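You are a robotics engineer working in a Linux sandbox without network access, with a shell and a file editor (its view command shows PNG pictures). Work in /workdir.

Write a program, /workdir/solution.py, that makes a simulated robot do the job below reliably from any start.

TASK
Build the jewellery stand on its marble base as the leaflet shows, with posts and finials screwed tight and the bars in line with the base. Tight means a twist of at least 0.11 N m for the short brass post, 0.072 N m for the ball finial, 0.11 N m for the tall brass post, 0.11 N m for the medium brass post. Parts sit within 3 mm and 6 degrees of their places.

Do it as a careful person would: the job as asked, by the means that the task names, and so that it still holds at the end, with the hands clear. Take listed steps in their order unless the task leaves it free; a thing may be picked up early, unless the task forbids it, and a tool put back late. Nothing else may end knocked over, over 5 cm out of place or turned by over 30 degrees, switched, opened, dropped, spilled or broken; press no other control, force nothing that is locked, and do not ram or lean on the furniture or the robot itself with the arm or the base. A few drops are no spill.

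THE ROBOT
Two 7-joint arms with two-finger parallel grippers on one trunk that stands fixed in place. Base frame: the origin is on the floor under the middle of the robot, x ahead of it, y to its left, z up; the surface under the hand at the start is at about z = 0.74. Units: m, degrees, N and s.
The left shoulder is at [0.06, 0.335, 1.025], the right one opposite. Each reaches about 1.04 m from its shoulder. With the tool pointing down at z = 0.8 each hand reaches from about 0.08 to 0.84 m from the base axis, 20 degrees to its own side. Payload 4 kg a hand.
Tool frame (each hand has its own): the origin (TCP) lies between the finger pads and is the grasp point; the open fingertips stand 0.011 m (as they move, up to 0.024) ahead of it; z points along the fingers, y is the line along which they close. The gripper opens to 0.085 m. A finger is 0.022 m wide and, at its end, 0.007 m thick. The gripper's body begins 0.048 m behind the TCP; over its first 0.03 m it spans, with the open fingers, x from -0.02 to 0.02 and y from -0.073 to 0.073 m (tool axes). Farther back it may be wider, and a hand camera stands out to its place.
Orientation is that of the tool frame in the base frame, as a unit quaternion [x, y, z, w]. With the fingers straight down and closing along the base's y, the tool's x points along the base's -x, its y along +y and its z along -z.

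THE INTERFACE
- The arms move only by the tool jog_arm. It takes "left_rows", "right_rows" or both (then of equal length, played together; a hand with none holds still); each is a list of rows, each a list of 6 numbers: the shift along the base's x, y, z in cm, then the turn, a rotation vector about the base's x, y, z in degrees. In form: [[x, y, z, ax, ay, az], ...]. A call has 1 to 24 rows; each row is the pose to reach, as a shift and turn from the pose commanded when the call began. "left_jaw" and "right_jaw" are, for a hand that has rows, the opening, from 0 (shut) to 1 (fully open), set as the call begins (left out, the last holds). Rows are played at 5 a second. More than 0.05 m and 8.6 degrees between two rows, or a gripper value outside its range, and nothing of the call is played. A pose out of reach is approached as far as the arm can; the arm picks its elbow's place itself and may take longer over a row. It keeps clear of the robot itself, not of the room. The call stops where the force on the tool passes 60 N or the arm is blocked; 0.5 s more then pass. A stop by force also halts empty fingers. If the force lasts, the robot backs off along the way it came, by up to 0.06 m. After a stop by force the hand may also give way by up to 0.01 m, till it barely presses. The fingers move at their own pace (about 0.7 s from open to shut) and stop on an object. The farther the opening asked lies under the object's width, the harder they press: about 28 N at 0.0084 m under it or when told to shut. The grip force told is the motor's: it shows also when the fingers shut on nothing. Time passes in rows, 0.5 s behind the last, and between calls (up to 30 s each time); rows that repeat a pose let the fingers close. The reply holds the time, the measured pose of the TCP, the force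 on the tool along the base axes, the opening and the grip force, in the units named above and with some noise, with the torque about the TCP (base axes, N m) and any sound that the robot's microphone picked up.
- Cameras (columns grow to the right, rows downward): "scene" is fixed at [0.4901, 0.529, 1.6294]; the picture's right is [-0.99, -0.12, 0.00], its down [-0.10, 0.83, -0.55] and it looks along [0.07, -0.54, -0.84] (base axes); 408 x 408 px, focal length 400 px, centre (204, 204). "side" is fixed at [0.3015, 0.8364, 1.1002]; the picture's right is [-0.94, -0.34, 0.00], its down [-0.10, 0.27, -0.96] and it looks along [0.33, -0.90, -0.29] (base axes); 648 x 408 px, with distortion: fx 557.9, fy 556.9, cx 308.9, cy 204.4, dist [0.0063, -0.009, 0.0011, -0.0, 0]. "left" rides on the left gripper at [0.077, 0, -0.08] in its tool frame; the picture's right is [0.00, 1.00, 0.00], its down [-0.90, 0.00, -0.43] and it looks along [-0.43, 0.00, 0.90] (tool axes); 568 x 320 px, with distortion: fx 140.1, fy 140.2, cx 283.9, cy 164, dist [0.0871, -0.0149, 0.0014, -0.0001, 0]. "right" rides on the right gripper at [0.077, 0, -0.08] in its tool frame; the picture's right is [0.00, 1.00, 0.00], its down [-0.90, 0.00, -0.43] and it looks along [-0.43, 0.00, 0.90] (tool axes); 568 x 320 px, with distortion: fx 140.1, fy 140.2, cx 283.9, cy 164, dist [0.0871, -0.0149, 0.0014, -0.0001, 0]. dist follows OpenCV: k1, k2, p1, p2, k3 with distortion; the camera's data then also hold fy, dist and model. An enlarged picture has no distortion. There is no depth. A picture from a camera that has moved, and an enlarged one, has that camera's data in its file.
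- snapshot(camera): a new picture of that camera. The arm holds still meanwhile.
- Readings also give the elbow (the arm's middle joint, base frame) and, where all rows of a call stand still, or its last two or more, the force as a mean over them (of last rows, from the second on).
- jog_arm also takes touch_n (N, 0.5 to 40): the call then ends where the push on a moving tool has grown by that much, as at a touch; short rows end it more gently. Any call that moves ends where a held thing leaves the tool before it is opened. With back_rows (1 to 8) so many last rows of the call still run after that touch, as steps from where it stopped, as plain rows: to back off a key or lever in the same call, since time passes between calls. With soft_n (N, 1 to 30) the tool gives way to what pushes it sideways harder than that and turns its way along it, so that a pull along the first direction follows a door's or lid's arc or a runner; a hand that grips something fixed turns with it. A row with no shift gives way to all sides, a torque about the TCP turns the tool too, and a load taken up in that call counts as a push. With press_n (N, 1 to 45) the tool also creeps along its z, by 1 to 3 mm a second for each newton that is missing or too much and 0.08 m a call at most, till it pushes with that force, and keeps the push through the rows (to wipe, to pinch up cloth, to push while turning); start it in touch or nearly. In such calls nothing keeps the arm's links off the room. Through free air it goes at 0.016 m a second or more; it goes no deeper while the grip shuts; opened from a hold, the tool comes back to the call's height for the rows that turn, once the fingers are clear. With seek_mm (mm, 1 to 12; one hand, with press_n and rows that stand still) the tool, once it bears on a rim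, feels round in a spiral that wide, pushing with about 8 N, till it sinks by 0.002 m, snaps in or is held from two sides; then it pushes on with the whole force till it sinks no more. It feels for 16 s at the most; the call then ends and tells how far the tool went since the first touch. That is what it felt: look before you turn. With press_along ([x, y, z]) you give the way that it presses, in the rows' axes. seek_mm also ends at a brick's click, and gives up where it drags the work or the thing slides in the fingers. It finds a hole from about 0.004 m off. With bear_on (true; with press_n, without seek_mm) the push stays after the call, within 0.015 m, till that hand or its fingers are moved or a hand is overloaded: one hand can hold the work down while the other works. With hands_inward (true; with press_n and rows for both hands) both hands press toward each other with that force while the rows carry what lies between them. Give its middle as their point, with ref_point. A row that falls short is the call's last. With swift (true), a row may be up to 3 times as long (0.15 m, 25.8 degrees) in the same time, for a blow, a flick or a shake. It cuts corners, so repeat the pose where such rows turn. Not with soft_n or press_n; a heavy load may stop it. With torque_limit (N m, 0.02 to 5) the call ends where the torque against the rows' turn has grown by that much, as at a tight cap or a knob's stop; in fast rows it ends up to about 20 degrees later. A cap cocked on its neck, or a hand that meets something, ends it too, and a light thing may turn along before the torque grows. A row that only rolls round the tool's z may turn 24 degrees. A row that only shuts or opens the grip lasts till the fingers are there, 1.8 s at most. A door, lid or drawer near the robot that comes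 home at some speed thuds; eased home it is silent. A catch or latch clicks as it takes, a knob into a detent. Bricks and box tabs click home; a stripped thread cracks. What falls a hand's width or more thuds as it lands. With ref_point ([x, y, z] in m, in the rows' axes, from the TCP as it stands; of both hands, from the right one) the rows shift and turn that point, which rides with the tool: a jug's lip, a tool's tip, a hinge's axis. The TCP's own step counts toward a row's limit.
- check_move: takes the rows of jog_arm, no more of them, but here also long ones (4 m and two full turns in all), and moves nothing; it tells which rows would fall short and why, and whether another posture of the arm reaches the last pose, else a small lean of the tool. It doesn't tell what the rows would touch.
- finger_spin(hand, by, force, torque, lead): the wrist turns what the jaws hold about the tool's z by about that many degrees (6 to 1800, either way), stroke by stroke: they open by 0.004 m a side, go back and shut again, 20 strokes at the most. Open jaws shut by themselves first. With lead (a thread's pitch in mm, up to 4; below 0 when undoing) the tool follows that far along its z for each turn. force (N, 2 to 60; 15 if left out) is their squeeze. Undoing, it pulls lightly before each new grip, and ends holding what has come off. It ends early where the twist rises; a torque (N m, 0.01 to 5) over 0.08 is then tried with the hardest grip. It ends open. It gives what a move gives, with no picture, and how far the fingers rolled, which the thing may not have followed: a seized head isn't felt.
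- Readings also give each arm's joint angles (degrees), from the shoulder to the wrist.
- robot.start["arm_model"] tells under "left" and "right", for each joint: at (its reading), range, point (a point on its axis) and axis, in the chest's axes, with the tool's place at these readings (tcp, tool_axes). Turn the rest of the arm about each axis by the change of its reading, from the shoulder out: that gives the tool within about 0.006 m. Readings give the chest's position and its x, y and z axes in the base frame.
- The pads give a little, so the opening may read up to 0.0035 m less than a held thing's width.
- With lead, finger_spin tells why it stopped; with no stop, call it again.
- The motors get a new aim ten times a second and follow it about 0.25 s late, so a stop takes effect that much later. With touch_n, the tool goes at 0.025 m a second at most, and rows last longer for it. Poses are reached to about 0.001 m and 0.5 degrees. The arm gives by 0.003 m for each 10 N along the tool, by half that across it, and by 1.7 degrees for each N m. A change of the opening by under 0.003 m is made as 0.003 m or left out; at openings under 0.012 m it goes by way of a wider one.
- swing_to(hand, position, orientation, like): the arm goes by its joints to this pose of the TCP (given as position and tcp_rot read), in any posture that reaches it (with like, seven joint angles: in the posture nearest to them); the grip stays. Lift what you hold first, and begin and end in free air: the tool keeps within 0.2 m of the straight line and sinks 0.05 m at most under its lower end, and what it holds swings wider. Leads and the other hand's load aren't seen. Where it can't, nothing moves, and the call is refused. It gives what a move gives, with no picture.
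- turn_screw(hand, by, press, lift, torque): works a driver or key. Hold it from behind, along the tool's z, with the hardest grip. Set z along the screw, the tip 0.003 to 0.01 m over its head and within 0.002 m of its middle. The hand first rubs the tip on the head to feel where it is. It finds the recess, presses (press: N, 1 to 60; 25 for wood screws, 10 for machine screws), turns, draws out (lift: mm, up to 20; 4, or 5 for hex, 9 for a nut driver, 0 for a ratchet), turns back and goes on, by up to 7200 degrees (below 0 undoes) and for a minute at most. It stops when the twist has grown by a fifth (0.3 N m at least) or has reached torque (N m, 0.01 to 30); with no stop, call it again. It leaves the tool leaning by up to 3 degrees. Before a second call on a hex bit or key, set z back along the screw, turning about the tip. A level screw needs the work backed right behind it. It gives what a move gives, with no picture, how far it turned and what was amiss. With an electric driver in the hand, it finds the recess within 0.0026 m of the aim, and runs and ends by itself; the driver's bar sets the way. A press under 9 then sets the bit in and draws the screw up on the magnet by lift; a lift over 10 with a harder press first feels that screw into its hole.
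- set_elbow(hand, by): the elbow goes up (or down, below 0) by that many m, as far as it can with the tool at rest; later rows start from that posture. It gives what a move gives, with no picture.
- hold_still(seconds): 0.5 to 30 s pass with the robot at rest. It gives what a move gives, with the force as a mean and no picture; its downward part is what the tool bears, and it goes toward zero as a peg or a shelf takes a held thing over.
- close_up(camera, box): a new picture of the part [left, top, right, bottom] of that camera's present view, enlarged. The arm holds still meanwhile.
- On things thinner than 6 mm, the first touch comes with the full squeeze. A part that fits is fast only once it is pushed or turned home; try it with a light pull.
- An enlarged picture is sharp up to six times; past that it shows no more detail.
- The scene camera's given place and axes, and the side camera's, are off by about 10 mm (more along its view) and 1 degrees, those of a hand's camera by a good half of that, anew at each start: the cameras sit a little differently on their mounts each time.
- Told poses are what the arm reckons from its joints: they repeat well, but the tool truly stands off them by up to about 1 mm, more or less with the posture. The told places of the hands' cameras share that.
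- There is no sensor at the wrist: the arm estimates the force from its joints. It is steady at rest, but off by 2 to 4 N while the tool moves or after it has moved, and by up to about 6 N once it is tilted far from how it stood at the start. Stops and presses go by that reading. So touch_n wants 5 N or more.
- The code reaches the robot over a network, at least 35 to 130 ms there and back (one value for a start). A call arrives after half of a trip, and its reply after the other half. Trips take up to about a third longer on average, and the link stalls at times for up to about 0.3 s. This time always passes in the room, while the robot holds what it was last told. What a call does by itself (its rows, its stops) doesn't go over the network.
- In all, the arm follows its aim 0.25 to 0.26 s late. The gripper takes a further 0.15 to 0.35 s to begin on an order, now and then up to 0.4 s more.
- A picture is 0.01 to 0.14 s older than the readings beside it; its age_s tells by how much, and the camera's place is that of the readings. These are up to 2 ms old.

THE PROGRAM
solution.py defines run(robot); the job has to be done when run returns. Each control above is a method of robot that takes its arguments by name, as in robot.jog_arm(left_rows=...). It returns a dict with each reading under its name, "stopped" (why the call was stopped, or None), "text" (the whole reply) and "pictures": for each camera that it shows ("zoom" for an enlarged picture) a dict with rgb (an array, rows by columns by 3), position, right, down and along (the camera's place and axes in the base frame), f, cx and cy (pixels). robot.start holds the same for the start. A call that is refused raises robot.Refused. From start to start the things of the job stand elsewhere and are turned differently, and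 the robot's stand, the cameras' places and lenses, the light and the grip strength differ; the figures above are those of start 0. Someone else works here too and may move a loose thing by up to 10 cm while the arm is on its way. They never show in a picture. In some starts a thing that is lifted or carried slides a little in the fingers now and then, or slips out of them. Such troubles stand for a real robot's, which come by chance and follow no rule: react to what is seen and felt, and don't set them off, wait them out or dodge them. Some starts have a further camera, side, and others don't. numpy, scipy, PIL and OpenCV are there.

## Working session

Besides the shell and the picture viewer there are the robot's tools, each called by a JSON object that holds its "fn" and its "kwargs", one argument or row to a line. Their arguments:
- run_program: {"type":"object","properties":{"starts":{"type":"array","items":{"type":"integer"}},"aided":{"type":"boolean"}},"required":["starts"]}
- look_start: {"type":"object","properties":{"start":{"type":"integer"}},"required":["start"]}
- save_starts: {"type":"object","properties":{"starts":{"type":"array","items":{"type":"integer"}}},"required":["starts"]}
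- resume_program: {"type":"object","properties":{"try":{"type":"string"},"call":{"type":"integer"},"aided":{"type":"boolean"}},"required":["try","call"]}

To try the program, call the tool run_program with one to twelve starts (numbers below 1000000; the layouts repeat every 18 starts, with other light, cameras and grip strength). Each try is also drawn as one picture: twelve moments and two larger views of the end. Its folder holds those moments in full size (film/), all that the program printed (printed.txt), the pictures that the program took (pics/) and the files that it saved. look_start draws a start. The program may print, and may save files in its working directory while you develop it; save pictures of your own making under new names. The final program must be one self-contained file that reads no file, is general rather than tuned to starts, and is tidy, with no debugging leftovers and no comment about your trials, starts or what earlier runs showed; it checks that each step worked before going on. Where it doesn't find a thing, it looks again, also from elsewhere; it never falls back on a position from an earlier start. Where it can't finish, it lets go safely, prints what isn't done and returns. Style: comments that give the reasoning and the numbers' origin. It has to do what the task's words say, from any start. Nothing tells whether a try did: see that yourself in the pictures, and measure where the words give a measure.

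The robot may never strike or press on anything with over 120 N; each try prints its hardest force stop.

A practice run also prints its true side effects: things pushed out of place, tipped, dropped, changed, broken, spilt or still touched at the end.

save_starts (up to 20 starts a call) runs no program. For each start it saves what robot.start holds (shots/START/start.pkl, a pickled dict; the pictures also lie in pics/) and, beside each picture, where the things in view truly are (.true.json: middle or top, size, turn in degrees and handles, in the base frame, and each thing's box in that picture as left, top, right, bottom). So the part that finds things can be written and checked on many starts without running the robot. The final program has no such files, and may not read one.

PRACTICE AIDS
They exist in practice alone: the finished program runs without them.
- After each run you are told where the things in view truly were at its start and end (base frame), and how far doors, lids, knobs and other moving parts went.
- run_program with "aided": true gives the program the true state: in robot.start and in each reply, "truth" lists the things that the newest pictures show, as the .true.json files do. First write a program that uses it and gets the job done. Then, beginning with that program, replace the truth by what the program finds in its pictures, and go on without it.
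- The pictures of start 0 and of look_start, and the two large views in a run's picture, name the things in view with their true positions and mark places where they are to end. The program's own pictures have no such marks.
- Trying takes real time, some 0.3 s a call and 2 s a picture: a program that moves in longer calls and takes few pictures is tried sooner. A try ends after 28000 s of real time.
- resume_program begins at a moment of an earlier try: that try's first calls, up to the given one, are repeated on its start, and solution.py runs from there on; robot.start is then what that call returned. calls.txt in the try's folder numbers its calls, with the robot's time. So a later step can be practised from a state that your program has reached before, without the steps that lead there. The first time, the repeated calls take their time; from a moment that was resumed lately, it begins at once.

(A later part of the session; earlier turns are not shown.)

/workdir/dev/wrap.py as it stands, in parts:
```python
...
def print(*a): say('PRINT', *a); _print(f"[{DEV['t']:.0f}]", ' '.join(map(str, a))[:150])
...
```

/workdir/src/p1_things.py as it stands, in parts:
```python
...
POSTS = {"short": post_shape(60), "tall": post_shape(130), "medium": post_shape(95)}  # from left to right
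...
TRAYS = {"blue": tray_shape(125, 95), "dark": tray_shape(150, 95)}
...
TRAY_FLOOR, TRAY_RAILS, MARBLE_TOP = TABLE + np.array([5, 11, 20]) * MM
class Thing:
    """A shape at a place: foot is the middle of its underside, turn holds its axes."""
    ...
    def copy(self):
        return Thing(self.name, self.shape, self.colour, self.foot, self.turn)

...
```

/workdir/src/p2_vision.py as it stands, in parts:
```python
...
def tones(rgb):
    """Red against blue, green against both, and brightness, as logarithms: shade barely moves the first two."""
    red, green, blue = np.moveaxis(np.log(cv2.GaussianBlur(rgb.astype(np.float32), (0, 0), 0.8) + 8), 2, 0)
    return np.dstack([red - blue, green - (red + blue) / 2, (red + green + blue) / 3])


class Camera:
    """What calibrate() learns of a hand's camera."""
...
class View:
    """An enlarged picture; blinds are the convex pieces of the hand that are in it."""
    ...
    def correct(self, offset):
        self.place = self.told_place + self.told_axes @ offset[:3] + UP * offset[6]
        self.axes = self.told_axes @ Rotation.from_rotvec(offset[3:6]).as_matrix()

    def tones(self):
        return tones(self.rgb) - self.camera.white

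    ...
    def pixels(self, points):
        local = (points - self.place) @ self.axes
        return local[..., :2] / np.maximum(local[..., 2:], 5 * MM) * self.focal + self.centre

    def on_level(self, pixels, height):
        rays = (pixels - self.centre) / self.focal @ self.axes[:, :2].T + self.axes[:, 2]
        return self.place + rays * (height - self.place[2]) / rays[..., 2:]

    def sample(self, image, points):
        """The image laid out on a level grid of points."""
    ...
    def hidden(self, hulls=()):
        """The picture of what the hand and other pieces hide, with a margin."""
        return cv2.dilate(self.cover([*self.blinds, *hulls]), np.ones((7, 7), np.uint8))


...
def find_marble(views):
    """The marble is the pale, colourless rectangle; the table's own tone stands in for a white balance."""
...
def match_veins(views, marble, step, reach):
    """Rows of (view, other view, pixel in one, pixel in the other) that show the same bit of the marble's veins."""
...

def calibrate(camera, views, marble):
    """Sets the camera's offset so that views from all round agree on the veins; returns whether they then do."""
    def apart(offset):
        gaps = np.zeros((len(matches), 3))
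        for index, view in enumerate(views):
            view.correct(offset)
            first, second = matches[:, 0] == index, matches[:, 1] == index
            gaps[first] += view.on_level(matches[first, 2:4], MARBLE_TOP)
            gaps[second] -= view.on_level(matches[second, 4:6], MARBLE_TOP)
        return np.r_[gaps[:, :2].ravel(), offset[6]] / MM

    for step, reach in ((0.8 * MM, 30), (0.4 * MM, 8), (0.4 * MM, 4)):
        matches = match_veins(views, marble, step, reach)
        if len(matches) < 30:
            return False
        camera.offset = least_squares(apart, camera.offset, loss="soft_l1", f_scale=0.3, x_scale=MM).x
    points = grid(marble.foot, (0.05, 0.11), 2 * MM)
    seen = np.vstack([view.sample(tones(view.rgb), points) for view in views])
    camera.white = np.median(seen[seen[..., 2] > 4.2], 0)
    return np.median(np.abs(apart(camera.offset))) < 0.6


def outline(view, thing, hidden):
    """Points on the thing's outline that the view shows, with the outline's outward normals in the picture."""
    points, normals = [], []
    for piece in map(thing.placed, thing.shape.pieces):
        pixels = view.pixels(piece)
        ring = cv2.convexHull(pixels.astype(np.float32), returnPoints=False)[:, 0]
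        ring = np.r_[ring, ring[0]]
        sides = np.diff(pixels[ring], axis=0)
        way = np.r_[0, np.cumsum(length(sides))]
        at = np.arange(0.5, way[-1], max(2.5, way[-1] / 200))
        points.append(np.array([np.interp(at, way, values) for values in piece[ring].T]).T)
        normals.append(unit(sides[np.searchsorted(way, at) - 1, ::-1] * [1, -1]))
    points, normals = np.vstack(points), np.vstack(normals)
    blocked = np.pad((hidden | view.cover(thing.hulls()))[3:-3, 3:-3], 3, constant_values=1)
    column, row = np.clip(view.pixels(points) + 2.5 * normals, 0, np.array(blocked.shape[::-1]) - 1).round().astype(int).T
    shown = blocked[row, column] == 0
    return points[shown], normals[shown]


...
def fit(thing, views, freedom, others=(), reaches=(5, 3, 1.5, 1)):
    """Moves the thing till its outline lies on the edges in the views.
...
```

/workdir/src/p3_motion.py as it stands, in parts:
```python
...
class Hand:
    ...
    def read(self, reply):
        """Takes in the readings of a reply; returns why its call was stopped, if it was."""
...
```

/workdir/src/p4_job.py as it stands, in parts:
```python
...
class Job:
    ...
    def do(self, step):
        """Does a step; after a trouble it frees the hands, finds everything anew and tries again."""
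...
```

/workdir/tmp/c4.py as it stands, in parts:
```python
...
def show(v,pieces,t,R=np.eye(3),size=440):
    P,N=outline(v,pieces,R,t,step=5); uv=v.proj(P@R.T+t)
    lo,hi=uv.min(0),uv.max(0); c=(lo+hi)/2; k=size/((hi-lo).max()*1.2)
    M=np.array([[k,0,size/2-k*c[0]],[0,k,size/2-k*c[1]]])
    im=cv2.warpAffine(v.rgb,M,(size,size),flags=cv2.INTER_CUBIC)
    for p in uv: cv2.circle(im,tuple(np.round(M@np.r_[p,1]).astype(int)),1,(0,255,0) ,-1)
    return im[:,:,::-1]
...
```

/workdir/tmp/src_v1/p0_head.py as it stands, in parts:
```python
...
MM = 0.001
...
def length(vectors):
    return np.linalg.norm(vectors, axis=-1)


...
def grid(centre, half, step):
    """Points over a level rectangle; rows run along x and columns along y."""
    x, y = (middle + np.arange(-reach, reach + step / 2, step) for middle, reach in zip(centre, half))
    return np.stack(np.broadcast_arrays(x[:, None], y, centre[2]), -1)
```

```bash
cd /workdir && cat > dev/lib.py <<'E'
import sys,glob,pickle,time
for f in sorted(glob.glob('src/p*.py')): exec(compile(open(f).read(),f,'exec'))
np.set_printoptions(precision=3,suppress=True,linewidth=200)
def load(run):
    L=pickle.load(open(f'runs/{run}/log.pkl','rb')); return L
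def mkview(L,i):
    d=L['views'][i]; c=Camera(); c.offset,c.white=d['offset'],d['white']
    v=View(c,{**d['meta'],'rgb':cv2.imdecode(d['png'],1)},d['blinds']); v.truth=d['truth']; return v
def unpack(p): return Thing(p[0],{**globals(),**POSTS,**TRAYS}[p[1]],p[2],p[3],p[4])
def montage(ims,out,cols=3,scale=1):
    ims=[cv2.resize(np.ascontiguousarray(i),None,fx=scale,fy=scale,interpolation=cv2.INTER_AREA) for i in ims]; ims+=[ims[0]*0]*(-len(ims)%cols)
    cv2.imwrite(out,np.vstack([np.hstack(ims[i:i+cols]) for i in range(0,len(ims),cols)])[...,::-1])
def draw(v,things,col=(255,0,0),im=None):
    im=v.rgb.copy() if im is None else im
    for t in things:
        p,_=outline(v,t,v.hidden())
        for x,y in v.pixels(p).round().astype(int): im[y,x]=col
    return im
E
python - <<'E'
exec(open('dev/lib.py').read())
ims=[]
for s in (36,22,20,31):
    L=load(f'022_start{s}'); print(s,[ (L['views'][i]['white'],L['views'][i]['offset'].round(4)*1000) for i in (1,7)])
    ims+=[mkview(L,i).rgb for i in (2,8,24)]
montage(ims,'tmp/a.png',3,0.8)
E
```

```text
36 [(array([-0.021,  0.025,  5.135], dtype=float32), array([  2.9,   5.9,   5.8, -10.5, -22.3,  54.3,   0.8])), (array([-0.013,  0.014,  5.291], dtype=float32), array([-2.4, -2.9, -3. , -3.9,  0.5, -0.5,  1.7]))]
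22 [(array([0.081, 0.009, 5.296], dtype=float32), array([-3.3,  1.4, -4.9, -4.4, -6.5, 16.4,  0.5])), (array([0.057, 0.008, 5.241], dtype=float32), array([ 2.4, -2.3,  6. , -9.6, -8.7,  1.6,  0.5]))]
20 [(array([-0.   , -0.005,  5.29 ], dtype=float32), array([ 0.4,  3.1, -6.1,  2.2, -6.1, -1.8,  0.3])), (array([-0.038,  0.004,  5.268], dtype=float32), array([-4.4, -6.8, -6.8, -1.7,  7.5,  8. ,  0.7]))]
31 [(array([-0.007, -0.002,  5.402], dtype=float32), array([  0.1,   1.8,   5.8,   0.6,   0.4, -12.3,  -0.5])), (array([-0.009, -0.008,  5.316], dtype=float32), array([ 0.6, -0.1, 11.1,  1.5, -2.9, 10.5,  1.6]))]
```

View /workdir/tmp/a.png

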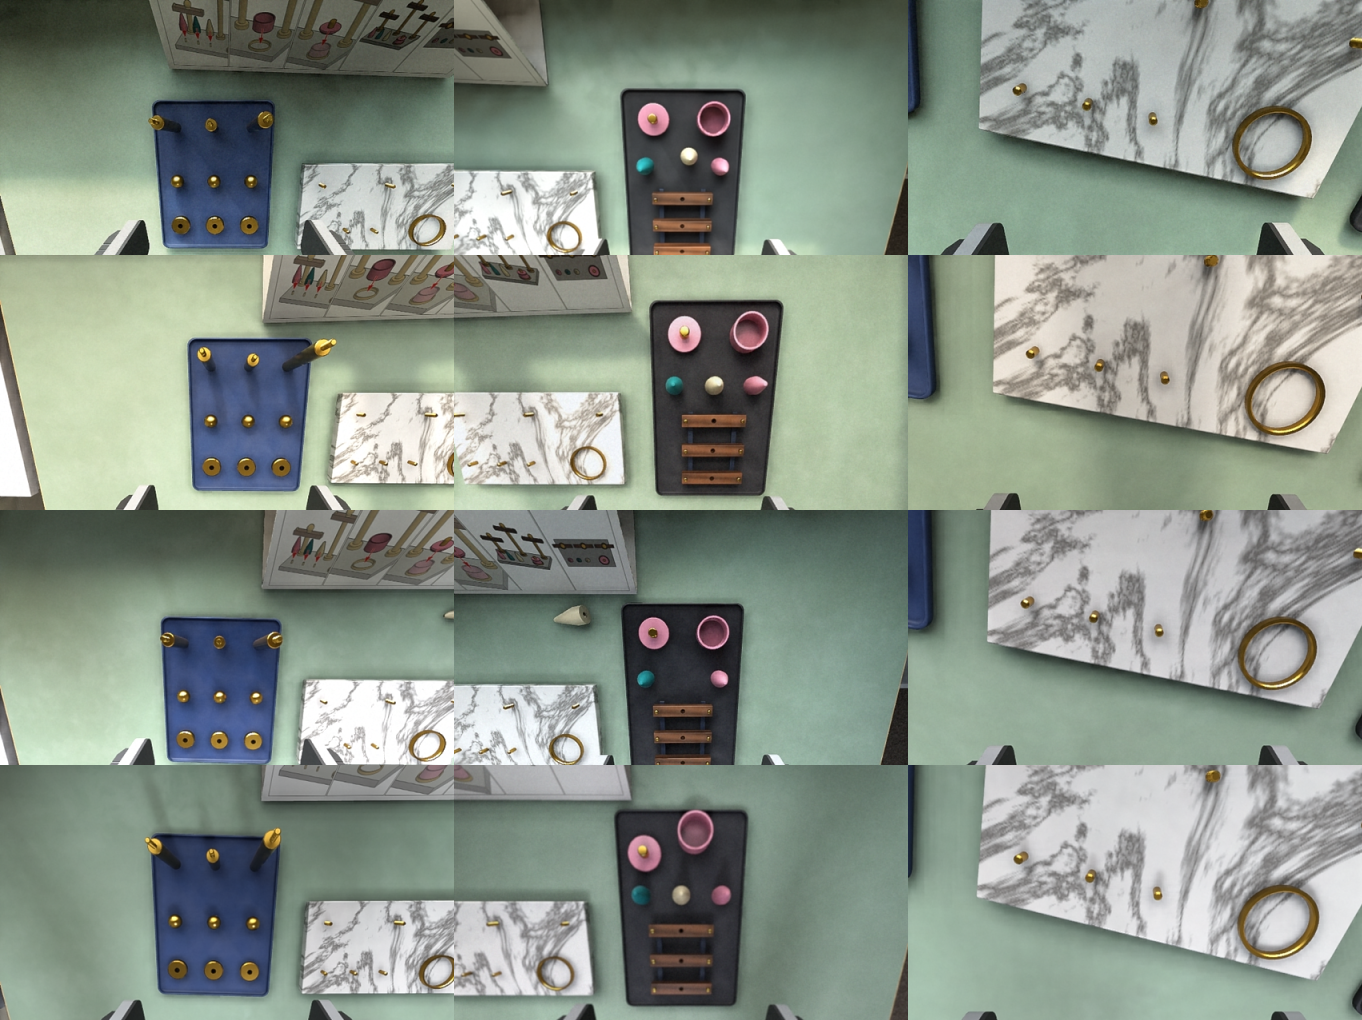

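```bash
cd /workdir && cat > dev/v7.py <<'E'
exec(open('dev/lib.py').read())
for run in sys.argv[1:]:
    L=load(run); f=[f for f in L['fits'] if f['who']=='place_marble'][0]
    ov=[mkview(L,i) for i in range(1,13)]
    for v in ov: v.camera.offset=np.zeros(7); v.camera.white=np.float32([0,0,5.3]); v.correct(np.zeros(7))
    marble=find_marble(ov); print(run,marble.foot,marble.yaw)
    for side,idx in (('right',range(13,20)),('left',range(20,27))):
        views=[mkview(L,i) for i in idx]; cam=Camera()
        for v in views: v.camera=cam; v.correct(cam.offset)
        def apart(offset):
            gaps=np.zeros((len(m),3))
            for index,view in enumerate(views):
                view.correct(offset); a,b=m[:,0]==index,m[:,1]==index
                gaps[a]+=view.on_level(m[a,2:4],MARBLE_TOP); gaps[b]-=view.on_level(m[b,4:6],MARBLE_TOP)
            return np.r_[gaps[:,:2].ravel(),offset[6]]/MM
        for step,reach in ((.8*MM,30),(.4*MM,8),(.4*MM,4)):
            m=match_veins(views,marble,step,reach); r0=np.abs(apart(cam.offset))
            cam.offset=least_squares(apart,cam.offset,loss='soft_l1',f_scale=.3,x_scale=MM).x; r=apart(cam.offset)
            print('  ',side,len(m),'before',np.percentile(r0,[50,90]).round(2),'after',np.percentile(np.abs(r),[50,90,99]).round(2),(cam.offset*1000).round(1))
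        rr=r[:-1].reshape(-1,2)
        print('    per view n',[(m[:,:2]==i).sum() for i in range(7)],'mean',[rr[m[:,0]==i].mean(0).round(1).tolist() for i in range(7) if (m[:,0]==i).any()])
E
python dev/v7.py 020_start21 022_start36 022_start22 022_start31 022_start20 | sed 's/np.int64//g'
```

```text
020_start21 [0.616 0.06  0.76 ] 1.0
   right 349 before [3.13 7.78] after [0.19 0.6  1.73] [ 0.8  1.9  9.  -1.2 -5.9  1.5  1.7]
   right 564 before [0.15 0.53] after [0.13 0.5  0.87] [ 0.7  2.3  8.8  0.1 -5.9  3.5  1.3]
   right 559 before [0.13 0.49] after [0.12 0.49 0.86] [ 0.8  2.3  8.9  0.1 -6.3  4.5  1.3]
    per view n [(185), (139), (165), (158), (132), (143), (196)] mean [[0.4, 0.1], [-0.6, -0.0], [0.1, -0.0], [-0.0, -0.0], [0.1, 0.0], [-0.1, 0.0], [-0.1, 0.0]]
   left 381 before [ 5.41 10.58] after [0.23 0.58 1.33] [  0.9  -4.9  -3.6   1.1 -14.1  -2.3   0.4]
   left 860 before [0.2  0.52] after [0.2  0.46 0.75] [  0.7  -5.   -5.1  -0.5 -12.9  -4.7   0.1]
   left 849 before [0.19 0.45] after [0.19 0.45 0.77] [  0.7  -5.   -5.2  -0.6 -12.9  -5.4   0.1]
    per view n [(259), (250), (256), (251), (239), (195), (248)] mean [[-0.2, 0.4], [0.1, -0.2], [-0.0, -0.1], [0.2, 0.1], [-0.1, 0.1], [-0.1, 0.0], [0.2, -0.3]]
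022_start36 [0.576 0.008 0.76 ] -1.0
   right 426 before [2.97 5.05] after [ 0.23  0.58 12.88] [-2.  -3.6 -1.8 -6.2 -2.9 11.7  1.9]
   right 623 before [0.2  0.54] after [0.18 0.49 0.68] [-2.4 -2.9 -3.  -4.   0.4 -0.2  1.8]
   right 621 before [0.17 0.48] after [0.17 0.47 0.68] [-2.4 -2.9 -3.  -3.9  0.5 -0.5  1.7]
    per view n [(200), (169), (189), (175), (134), (177), (198)] mean [[-0.1, 0.4], [0.1, -0.2], [0.1, -0.1], [-0.2, -0.1], [0.2, 0.4], [0.0, -0.1], [-0.0, -0.2]]
   left 348 before [ 7.29 17.57] after [ 0.31  0.85 21.34] [  3.3   6.2   4.5  -9.7 -20.   36.7   1.5]
   left 772 before [0.29 0.72] after [0.27 0.65 1.28] [  2.9   6.    5.7 -10.  -21.3  49.6   0.9]
   left 768 before [0.27 0.63] after [0.27 0.62 1.21] [  2.9   5.9   5.8 -10.5 -22.3  54.3   0.8]
    per view n [(233), (239), (230), (239), (238), (154), (203)] mean [[-0.3, -0.2], [0.3, 0.5], [0.1, 0.1], [0.1, -0.3], [-0.1, -0.3], [0.1, -0.1], [-0.1, 0.2]]
022_start22 [ 0.62 -0.04  0.76] -1.0
   right 354 before [0.96 2.3 ] after [0.2  0.51 9.96] [  2.1  -3.2   7.5 -12.6  -8.    1.2   0.6]
   right 614 before [0.22 0.51] after [0.2  0.48 0.76] [ 2.3 -2.4  6.1 -9.8 -8.5  0.8  0.5]
   right 602 before [0.19 0.46] after [0.19 0.46 0.75] [ 2.4 -2.3  6.  -9.6 -8.7  1.6  0.5]
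    per view n [(197), (162), (180), (183), (132), (147), (203)] mean [[-0.1, 0.2], [0.2, 0.0], [0.2, 0.1], [0.0, -0.4], [-0.0, 0.2], [0.1, -0.3], [-0.3, -0.0]]
   left 399 before [3.79 7.52] after [0.31 0.65 1.34] [-4.   1.2 -3.6 -4.4 -0.2 -2.1  0.8]
   left 848 before [0.3  0.57] after [0.26 0.6  0.93] [-3.3  1.4 -4.8 -4.6 -5.6 12.3  0.6]
   left 856 before [0.26 0.59] after [0.25 0.59 0.84] [-3.3  1.4 -4.9 -4.4 -6.5 16.4  0.5]
    per view n [(256), (247), (253), (260), (252), (196), (248)] mean [[-0.4, -0.2], [0.0, 0.4], [-0.1, 0.3], [0.2, -0.2], [0.2, 0.3], [-0.1, -0.3], [0.1, -0.4]]
022_start31 [0.626 0.012 0.76 ] 1.0
   right 391 before [1.56 3.86] after [ 0.17  0.44 18.8 ] [ 0.8 -0.4 11.9  0.8 -5.9 21.4  1.9]
   right 595 before [0.16 0.42] after [0.17 0.38 0.58] [ 0.6 -0.1 11.2  1.9 -2.7  9.8  1.6]
   right 588 before [0.16 0.39] after [0.16 0.39 0.55] [ 0.6 -0.1 11.1  1.5 -2.9 10.5  1.6]
    per view n [(197), (149), (182), (173), (129), (150), (196)] mean [[0.3, 0.3], [-0.1, -0.1], [0.1, -0.1], [-0.2, -0.1], [0.1, 0.1], [0.0, 0.1], [-0.2, -0.1]]
   left 392 before [2.2  4.71] after [0.15 0.36 0.66] [ 0.1  1.8  5.4  0.7 -0.3 -8.5 -0.5]
   left 803 before [0.13 0.34] after [0.12 0.31 0.51] [  0.2   1.8   5.6   0.4   0.4 -12.8  -0.5]
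   left 794 before [0.12 0.31] after [0.12 0.31 0.49] [  0.1   1.8   5.8   0.6   0.4 -12.3  -0.5]
    per view n [(251), (234), (232), (233), (238), (164), (236)] mean [[0.2, 0.1], [-0.2, -0.2], [-0.0, -0.1], [-0.1, 0.2], [0.1, 0.0], [0.0, 0.2], [-0.0, -0.1]]
022_start20 [0.568 0.008 0.76 ] -1.0
   right 353 before [ 6.53 13.96] after [0.14 0.39 1.16] [-4.1 -7.2 -5.1 -2.6  5.8 11.7  0.9]
   right 689 before [0.12 0.32] after [0.12 0.26 0.48] [-4.3 -6.7 -7.1 -1.6  7.   8.8  0.7]
   right 695 before [0.12 0.32] after [0.13 0.32 0.48] [-4.4 -6.8 -6.8 -1.7  7.5  7.9  0.7]
    per view n [(215), (176), (214), (201), (186), (188), (210)] mean [[0.2, 0.1], [0.2, -0.2], [-0.1, -0.0], [-0.0, -0.0], [0.0, 0.1], [0.2, -0.1], [-0.1, 0.1]]
   left 369 before [1.74 3.73] after [0.14 0.37 1.88] [ 0.5  3.1 -4.8  3.3 -7.3  2.5  0.4]
   left 850 before [0.12 0.28] after [0.11 0.26 0.45] [ 0.3  3.1 -6.1  2.2 -6.  -1.4  0.3]
   left 843 before [0.1  0.26] after [0.1  0.26 0.42] [ 0.4  3.1 -6.1  2.2 -6.1 -1.8  0.3]
    per view n [(260), (246), (247), (253), (248), (189), (243)] mean [[-0.0, 0.1], [0.2, -0.1], [-0.0, 0.1], [-0.1, -0.2], [0.1, 0.1], [0.0, 0.1], [-0.1, -0.1]]
```

```bash
cd /workdir && cat > dev/v8.py <<'E'
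exec(open('dev/lib.py').read())
def cal(camera,views,marble,nuis,prior):
    n=len(views)
    def apart(x):
        gaps=np.zeros((len(m),3)); 
        for index,view in enumerate(views):
            view.correct(x[:7]); view.place=view.place+np.r_[x[7+2*index:9+2*index],0]*(nuis>0); a,b=m[:,0]==index,m[:,1]==index
            gaps[a]+=view.on_level(m[a,2:4],MARBLE_TOP); gaps[b]-=view.on_level(m[b,4:6],MARBLE_TOP)
        return np.r_[gaps[:,:2].ravel()/(.3*MM), x/np.r_[[.006/prior]*3,[.01/prior]*3,MM,[nuis or 1]*2*n]]
    x=np.zeros(7+2*n)
    for step,reach in ((.8*MM,30),(.4*MM,8)):
        m=match_veins(views,marble,step,reach)
        x=least_squares(apart,x,loss='soft_l1',x_scale=MM).x; r=apart(x)
    camera.offset=x[:7]
    for v in views: v.correct(camera.offset)
    return np.median(np.abs(r))*.3,[int((m[:,:2]==i).sum()) for i in range(n)],np.abs(x[7:]).max()*1000
def true_of(thing, truth):
    key = {'collar': 'collar', 'bar': 'bar', 'finial': 'finial'}.get(thing.name, thing.name.split()[0] if 'post' in thing.name else thing.name.split()[-1])
    c = [t for t in truth if key in t['name'] and (key != 'pot' or 'lid' not in t['name'])]
    return min(c, key=lambda t: length(t['centre'] - thing.middle)) if c else None
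for run in sys.argv[2:]:
    L=load(run); f=[f for f in L['fits'] if f['who']=='place_marble'][0]
    ov=[mkview(L,i) for i in range(1,13)]
    for v in ov: v.camera.offset=np.zeros(7); v.camera.white=np.float32([0,0,5.3]); v.correct(np.zeros(7))
    marble=find_marble(ov); print(run)
    for use_ov,nuis,prior in eval(sys.argv[1]):
        offs={}; t=time.time()
        for side,idx,o in (('right',range(13,20),range(7,13)),('left',range(20,27),range(1,7))):
            views=[mkview(L,i) for i in [*idx,*(o if use_ov else [])]]; cam=Camera(); key=views[0].camera.offset.tobytes()
            for v in views: v.camera=cam; v.correct(cam.offset)
            r=cal(cam,views,marble,nuis,prior); offs[key]=cam.offset
            print('  ',use_ov,nuis,prior,side,(cam.offset*1000).round(1),np.round(r[0],2),r[1][7:],round(r[2],1),round(time.time()-t))
        E=[];C=[]
        for f in L['fits']:
            if f['who']!='look_at': continue
            views=[mkview(L,i) for i in f['views']]
            for v in views: v.correct(offs[v.camera.offset.tobytes()])
            th=unpack(f['before']); c,s=fit(th,views,f['freedom'],[unpack(p) for p in f['others']]); C.append(min(c/np.maximum(s,1)))
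            t=true_of(th,views[-1].truth)
            if t: E.append((th.middle-t['centre'])*1000)
        if E: print('      err mean',np.mean(E,0).round(1),'sd',np.std(E,0).round(1),'conf',np.round(C,2))
E
(python dev/v8.py '[(0,.0004,1),(1,.0004,1)]' 020_start21 022_start36 022_start20 > tmp/o1.txt &  python dev/v8.py '[(0,.0004,1),(1,.0004,1)]' 022_start22 022_start31 > tmp/o2.txt; wait); cat tmp/o1.txt tmp/o2.txt
```

```text
020_start21
   0 0.0004 1 right [  0.4   3.8   6.5   1.7  -1.2 -13.4  -2.1] 0.04 [] 1.2 2
   0 0.0004 1 left [-1.  -5.6 -3.6  0.2 -4.9 -6.9  1.9] 0.04 [] 0.7 5
      err mean [-1.1 -0.   1.5] sd [0.3 0.4 0.4] conf [0.92 0.82 0.96 0.92 0.78 0.97 0.95 0.66 0.89 0.76 0.9  0.88 0.89 0.74 0.98 0.86]
   1 0.0004 1 right [  0.3   3.6   6.9   2.7  -1.2 -10.9  -1. ] 0.06 [0, 235, 342, 327, 237, 0] 1.0 6
   1 0.0004 1 left [-0.8 -6.6  1.8  3.  -8.1 -0.4  6.2] 0.06 [487, 523, 541, 521, 515, 461] 1.7 11
      err mean [-1.2 -0.3  0.9] sd [0.4 0.5 0.4] conf [0.92 0.9  0.92 0.9  0.89 0.93 0.9  0.86 0.86 0.96 0.93 0.9  0.97 0.96 0.97 0.98]
022_start36
   0 0.0004 1 right [-2.2 -3.2 -2.6 -5.1 -1.1  4.3  0.8] 0.05 [] 0.7 1
   0 0.0004 1 left [-0.2  7.6 -0.  -9.   4.  -3.5 -0.4] 0.04 [] 1.0 3
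   1 0.0004 1 right [-2.3 -2.9 -3.1 -4.7  1.3 -0.4  0.7] 0.06 [61, 378, 379, 404, 376, 48] 1.5 5
   1 0.0004 1 left [ 0.9  7.4 -0.  -9.5 -0.8  2.1 -0.4] 0.06 [333, 408, 466, 478, 468, 243] 2.7 8
022_start20
   0 0.0004 1 right [-5.2 -6.2 -9.1 -2.5 12.5 -2.8 -1.4] 0.05 [] 0.7 3
   0 0.0004 1 left [-0.4  2.8 -5.   2.1 -1.9 -6.4  0.1] 0.03 [] 0.3 5
   1 0.0004 1 right [ -5.2  -6.  -10.3  -2.6  11.5  -0.1  -2.4] 0.06 [79, 343, 374, 409, 383, 38] 1.2 3
   1 0.0004 1 left [-0.2  3.  -6.1  1.3 -4.1 -1.6 -0.6] 0.05 [329, 374, 454, 475, 464, 160] 0.7 6
022_start22
   0 0.0004 1 right [ 1.5 -1.5  4.6 -7.1 -3.4 -7.4 -0.2] 0.06 [] 0.5 2
   0 0.0004 1 left [ -1.8   1.9  -2.5  -2.7 -12.3  12.5   0. ] 0.04 [] 0.7 3
      err mean [-0.   0.  -0.4] sd [0.4 0.6 0.4] conf [0.52 0.86 0.77 0.88 0.93 0.18 0.   0.15 0.79 0.15 0.8 ]
   1 0.0004 1 right [ 1.3 -0.9  3.3 -6.8 -2.7 -8.2 -1.6] 0.08 [175, 423, 449, 450, 445, 185] 1.8 6
   1 0.0004 1 left [-2.4  1.2 -1.6 -2.8 -8.   3.9  1.2] 0.05 [0, 388, 422, 443, 422, 0] 1.6 12
      err mean [ 0.1 -0.1 -0.5] sd [0.3 0.5 0.4] conf [0.75 0.82 0.94 0.94 0.94 0.12 0.88 0.18 0.92 0.15 0.82]
022_start31
   0 0.0004 1 right [-0.3  0.5  8.9  1.1  4.3 -5.8 -0.2] 0.04 [] 0.5 1
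   0 0.0004 1 left [ 1.1  1.1  7.3 -0.5 -6.3  1.1  0.3] 0.03 [] 0.4 4
      err mean [-0.4  0.4 -0.4] sd [0.3 0.5 0.3] conf [0.68 0.89 0.96 0.89 0.82 0.95 0.76 0.94 0.9  0.97 0.95 0.76 0.8 ]
   1 0.0004 1 right [-0.   0.9  8.5  2.1  2.1 -2.2 -0.1] 0.06 [3, 318, 366, 360, 313, 7] 0.7 6
   1 0.0004 1 left [ 0.6  0.9  8.4  1.1 -3.6 -1.1  1.7] 0.04 [215, 462, 466, 473, 464, 165] 0.7 11
      err mean [-0.4  0.3  0. ] sd [0.3 0.5 0.2] conf [0.7  0.87 0.96 0.88 0.87 0.95 0.77 0.93 0.86 0.97 0.96 0.8  0.8 ]
```

```bash
cd /workdir && python - <<'E'
s=open('src/p2_vision.py').read()
a=s.index('def calibrate('); b=s.index('def outline(')
s=s[:a]+'''def calibrate(camera, views, marble):
    """Sets the camera's offset so that views from all round agree on the veins; returns whether they then do."""
    def apart(amounts):
        errors, gaps = amounts * spread, np.zeros((len(matches), 3))
        for index, (view, of_arm) in enumerate(zip(views, errors[7:].reshape(-1, 6))):
            view.correct(errors[:7] + np.r_[of_arm, 0])
            first, second = matches[:, 0] == index, matches[:, 1] == index
            gaps[first] += view.on_level(matches[first, 2:4], MARBLE_TOP)
            gaps[second] -= view.on_level(matches[second, 4:6], MARBLE_TOP)
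        return np.r_[gaps[:, :2].ravel() / (0.3 * MM), amounts]

    # The camera is off by some 6 mm and 0.01 rad on its mount, and the arm by up to 1 mm anew in each posture.
    spread = np.r_[np.repeat([6 * MM, 0.01], 3), MM, np.tile(np.repeat([0.5 * MM, 0.0015], 3), len(views))]
    amounts = np.zeros(len(spread))
    for step, reach in ((0.8 * MM, 30), (0.4 * MM, 8)):
        matches = match_veins(views, marble, step, reach)
        if len(matches) < 100:
            return False
        amounts = least_squares(apart, amounts, loss="soft_l1", ftol=1e-4).x
        agree = np.median(np.abs(apart(amounts))) < 1
    points = grid(marble.foot, (0.05, 0.11), 2 * MM)
    seen = np.vstack([view.sample(tones(view.rgb), points) for view in views])
    camera.offset, camera.white = (amounts * spread)[:7], np.median(seen[seen[..., 2] > 4.2], 0)
    return agree


'''+s[b:]
open('src/p2_vision.py','w').write(s)
s=open('dev/v8.py').read()
s=s.replace("r=cal(cam,views,marble,nuis,prior); offs[key]=cam.offset","ok=calibrate(cam,views,marble); offs[key]=cam.offset; r=(ok,[],0)")
open('dev/v9.py','w').write(s)
E
(python dev/v9.py '[(1,.0004,1)]' 020_start21 022_start36 022_start20 > tmp/o1.txt &  python dev/v9.py '[(1,.0004,1)]' 022_start22 022_start31 > tmp/o2.txt; wait); cat tmp/o1.txt tmp/o2.txt; tail -n +29 runs/022_start31/log.txt | cut -c1-200
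```

```text
020_start21
022_start22
[ 169  257.9]   at_load collar z59 [1.] [134] moved [ 0.  -0.2  0.3] err [-0.5  0.8  0.3]
[ 170  259.0] FETCHED collar left tilt -12 shift 0.0 yaw 270 270 w 0.0307
[ 177  265.8]   at stud z61 [1.   0.61] [101  96] moved [-0.7 -0.1 -1.9] 
[ 179  267.1]   at_load collar z62 [1.] [124] moved [ 0.   0.5 -0.4] err [-0.4  0.3 -0.1]
[ 181  270.1]     stopped in row 1 (left hand): TOUCH ([0.662, -0.0949, 0.7876], [1.1, -0.9, 2.8])
[ 182  271.3]     stopped in row 1 (left hand): TOUCH ([0.6618, -0.0946, 0.7875], [0.7, -0.8, 2.6])
[ 182  271.3] INSERTED True [-0.  -0.2  2.7]
[ 192  281.8]   at collar z64 [0.96 0.34] [200 200] moved [-0.6  0.6  2.9] err [-0.7  1.4 -0.1]
[ 192  281.8] PRINT the collar is not where it was expected; looking again
[ 219  311.0] SURVEY [0.6227 0.011 ] 0.5 [('tray', [0.664, 0.29], -1), ('tray', [0.67, -0.27], -1), ('leaflet', [0.836, 0.012], -1)]
[ 219  311.0]    short post err [-1.5  3.6  0.5]; tall post err [0.2 4.  0.5]; medium post err [-2.9  3.6  0. ]; finial err [-3.5  0.7 -0. ]; finial err [ -0.8 -59.5  -0. ]; pink cone err [-2.6 -1.8  
[ 226  351.9]   at collar z78 [0.97 0.96] [94 94] moved [-1.4  0.1 -1.3] err [ 0.1 -0.4 -1.3]
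[ 230  355.8]   at_load collar z79 [0.97] [72] moved [-2.5  1.3 -6.4] err [-2.3  1.  -6.4]
[ 231  357.1] FETCHED collar right tilt 0 shift 0.0 yaw 150 150 w 0.0319
[ 235  363.1]     stopped in row 1 (right hand): TOUCH ([0.4633, 0.0007, 0.7655], [-1.5, 0.0, 1.1])
[ 237  365.3] PRINT no hand can take the collar to its place; looking again
[ 303  472.5] PRINT not to be seen: bar; looking again
[ 331  531.1] SURVEY [0.6227 0.011 ] 0.5 [('tray', [0.664, 0.29], -1), ('tray', [0.67, -0.27], -1), ('leaflet', [0.837, 0.005], 1)]
[ 331  531.1]    short post err [-1.7  3.6  0.5]; tall post err [0.1 4.1 0.5]; medium post err [-2.8  3.8  0. ]; finial err [-3.4  0.6 -0. ]; finial err [ -0.2 -59.6  -0. ]; pink cone err [-2.4 -2.   
[ 336  567.3]   at collar z123 [0.98 0.75] [200 200] moved [-2.6  0.1 -1.5] err [-0.2  0.1 -1.5]
[ 341  572.1]   at_load collar z124 [0.79] [144] moved [-0.9 -0.3  0.4] err [-1.1 -0.2 -2.1]
[ 342  573.2] FETCHED collar right tilt 0 shift 0.0 yaw 180 180 w 0.0319
[ 346  578.0] PRINT no hand can take the collar to its place; looking again
[ 374  609.7] SURVEY [0.6227 0.011 ] 0.5 [('tray', [0.664, 0.29], -1), ('tray', [0.67, -0.272], -1), ('leaflet', [0.837, 0.004], 1)]
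[ 374  609.7]    short post err [-1.7  3.5  0.5]; tall post err [-0.   4.1  0.5]; medium post err [-3.   3.6  0. ]; finial err [-3.6  0.3 -0. ]; finial err [ -0.1 -59.9  -0. ]; pink cone err [-2.5 -1.
[ 379  641.1]   at collar z138 [0.96 0.56] [200 200] moved [-2.5 -0.5 -1.5] err [-0.  -0.4 -1.5]
[ 384  646.0]   at_load collar z139 [0.8] [143] moved [-1.1 -0.   0.4] err [-1.1 -0.6 -2.1]
[ 385  647.1] FETCHED collar right tilt 0 shift 0.0 yaw 180 180 w 0.0319
[ 389  652.0] PRINT Stopped: no hand can take the collar to its place. Not done: the right collar; the short post, tight; the medium post, tight; the tall post, tight; the left bar; the middle bar; th
[ 392  659.1] cpu 296Traceback (most recent call last):
    return bound(*args, **kwds)
numpy._core._exceptions._UFuncOutputCastingError: Cannot cast ufunc 'multiply' output from dtype('float64') to dtype('bool') with casting rule 'same_kind'

During handling of the above exception, another exception occurred:

Traceback (most recent call last):
  File "/workdir/dev/v9.py", line 32, in <module>
    print('  ',use_ov,nuis,prior,side,(cam.offset*1000).round(1),np.round(r[0],2),r[1][7:],round(r[2],1),round(time.time()-t))
                                                                 ~~~~~~~~^^^^^^^^
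numpy._core._exceptions._UFuncOutputCastingError: Cannot cast ufunc 'multiply' output from dtype('float64') to dtype('bool') with casting rule 'same_kind'
Traceback (most recent call last):
numpy._core._exceptions._UFuncOutputCastingError: Cannot cast ufunc 'multiply' output from dtype('float64') to dtype('bool') with casting rule 'same_kind'

During handling of the above exception, another exception occurred:

Traceback (most recent call last):
  File "/workdir/dev/v9.py", line 32, in <module>
    print('  ',use_ov,nuis,prior,side,(cam.offset*1000).round(1),np.round(r[0],2),r[1][7:],round(r[2],1),round(time.time()-t))
                                                                 ~~~~~~~~^^^^^^^^
numpy._core._exceptions._UFuncOutputCastingError: Cannot cast ufunc 'multiply' output from dtype('float64') to dtype('bool') with casting rule 'same_kind'
```

```bash
cd /workdir && cat > dev/show.py <<'E'
# show.py out cols scale run:zoomindex ... (draws the fit that ended at that view)
exec(open('dev/lib.py').read())
ims=[]; Ls={}
for a in sys.argv[4:]:
    run,z=a.split(':'); z=int(z); L=Ls.get(run) or Ls.setdefault(run,load(run))
    fs=[f for f in L['fits'] if f['views'][-1]==z]
    if not fs: ims.append(mkview(L,z).rgb); continue
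    f=max(fs,key=lambda f:f['r'][0].sum()/max(f['r'][1].sum(),1))
    for i in f['views']:
        v=mkview(L,i); im=draw(v,[unpack(f['before'])],(0,90,255)); im=draw(v,[unpack(f['after'])],(255,0,0),im); cv2.putText(im,f'{run[4:]}:{i}',(5,20),0,.6,(255,255,0),2); ims.append(im)
montage(ims,sys.argv[1],int(sys.argv[2]),float(sys.argv[3]))
E
python dev/show.py tmp/a.png 2 1 022_start22:65 022_start22:48 022_start31:44
```

```text
(no output)
```

View /workdir/tmp/a.png

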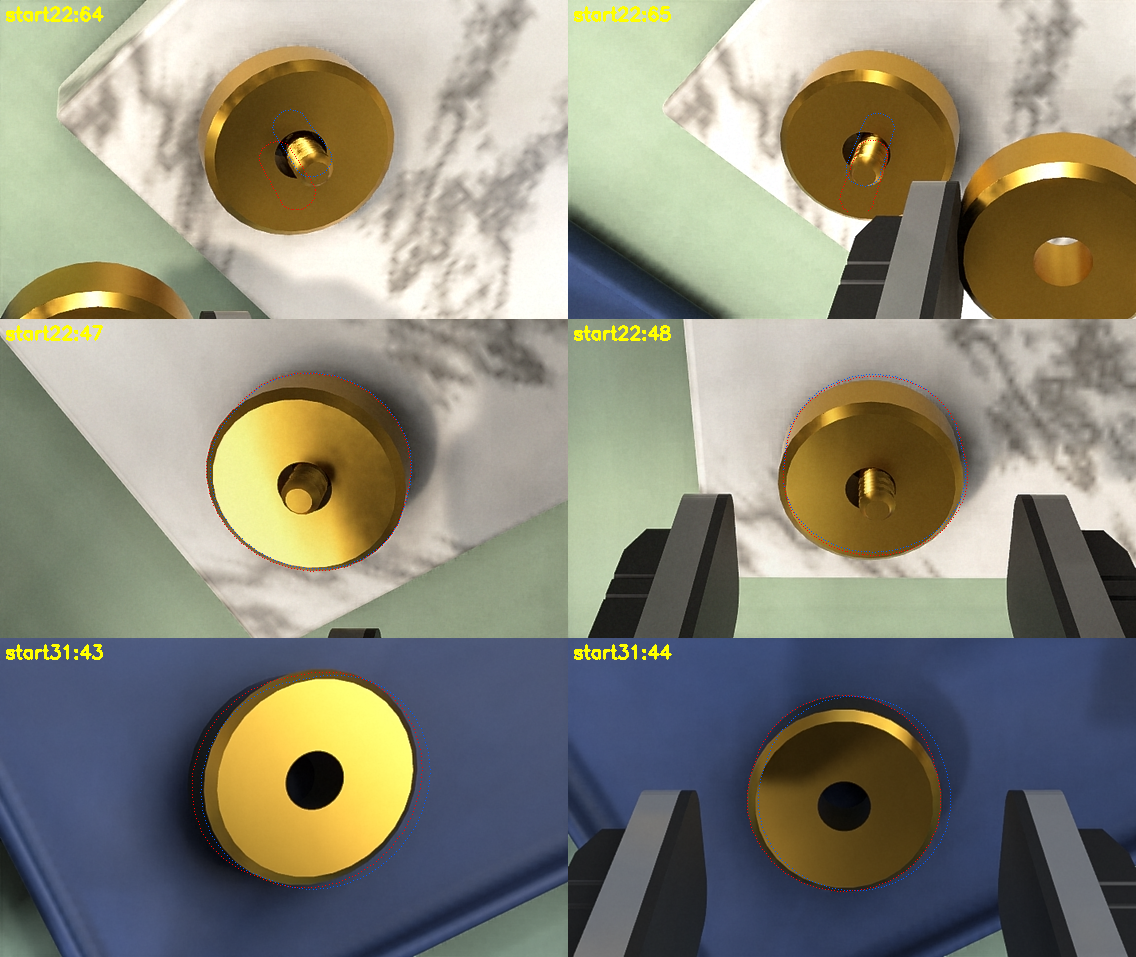

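```bash
cd /workdir && ls shots; python - <<'E'
import glob,json,os
for n in sorted(map(int,os.listdir('shots'))):
    T={}
    for f in glob.glob(f'shots/{n}/pics/*.true.json'):
        for t in json.load(open(f))['things']: T[tuple(t['centre'])]=t
    if n in (0,18,1,19,2,7,13): print(n,[(t['name'].split()[-1],t['centre'][:2],t['yaw'],t['tilt']) for t in T.values() if 'cone' in t['name'] or 'pot' in t['name']])
E
```

```text
0
1
10
11
12
13
14
15
16
17
2
3
4
5
6
7
8
9
0 [('cone', [0.654, -0.33], -90.0, 0), ('cone', [0.654, -0.21], -90.0, 0), ('cone', [0.67, -0.28], -68.0, 0), ('pot', [0.725, -0.315], -90.0, 0), ('lid', [0.725, -0.225], -90.0, 0)]
1 [('cone', [0.657, -0.32], 135.0, 0), ('cone', [0.654, -0.21], -90.0, 0), ('cone', [0.654, -0.27], -90.0, 0), ('pot', [0.725, -0.315], -90.0, 0), ('lid', [0.739, -0.206], -100.0, 0)]
2 [('cone', [0.654, -0.33], -90.0, 0), ('cone', [0.654, -0.21], -90.0, 0), ('cone', [0.749, -0.095], -34.0, 104), ('pot', [0.725, -0.315], -90.0, 0), ('lid', [0.725, -0.225], -90.0, 0)]
7 [('cone', [0.652, -0.312], -2.0, 0), ('cone', [0.749, -0.091], -109.0, 104), ('cone', [0.654, -0.27], -90.0, 0), ('pot', [0.732, -0.297], 169.0, 0), ('lid', [0.725, -0.225], -90.0, 0)]
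13 [('cone', [0.704, -0.33], -90.0, 0), ('cone', [0.704, -0.21], -90.0, 0), ('cone', [0.704, -0.27], -90.0, 0), ('pot', [0.787, -0.289], 93.0, 0), ('lid', [0.762, -0.217], 101.0, 0)]
```

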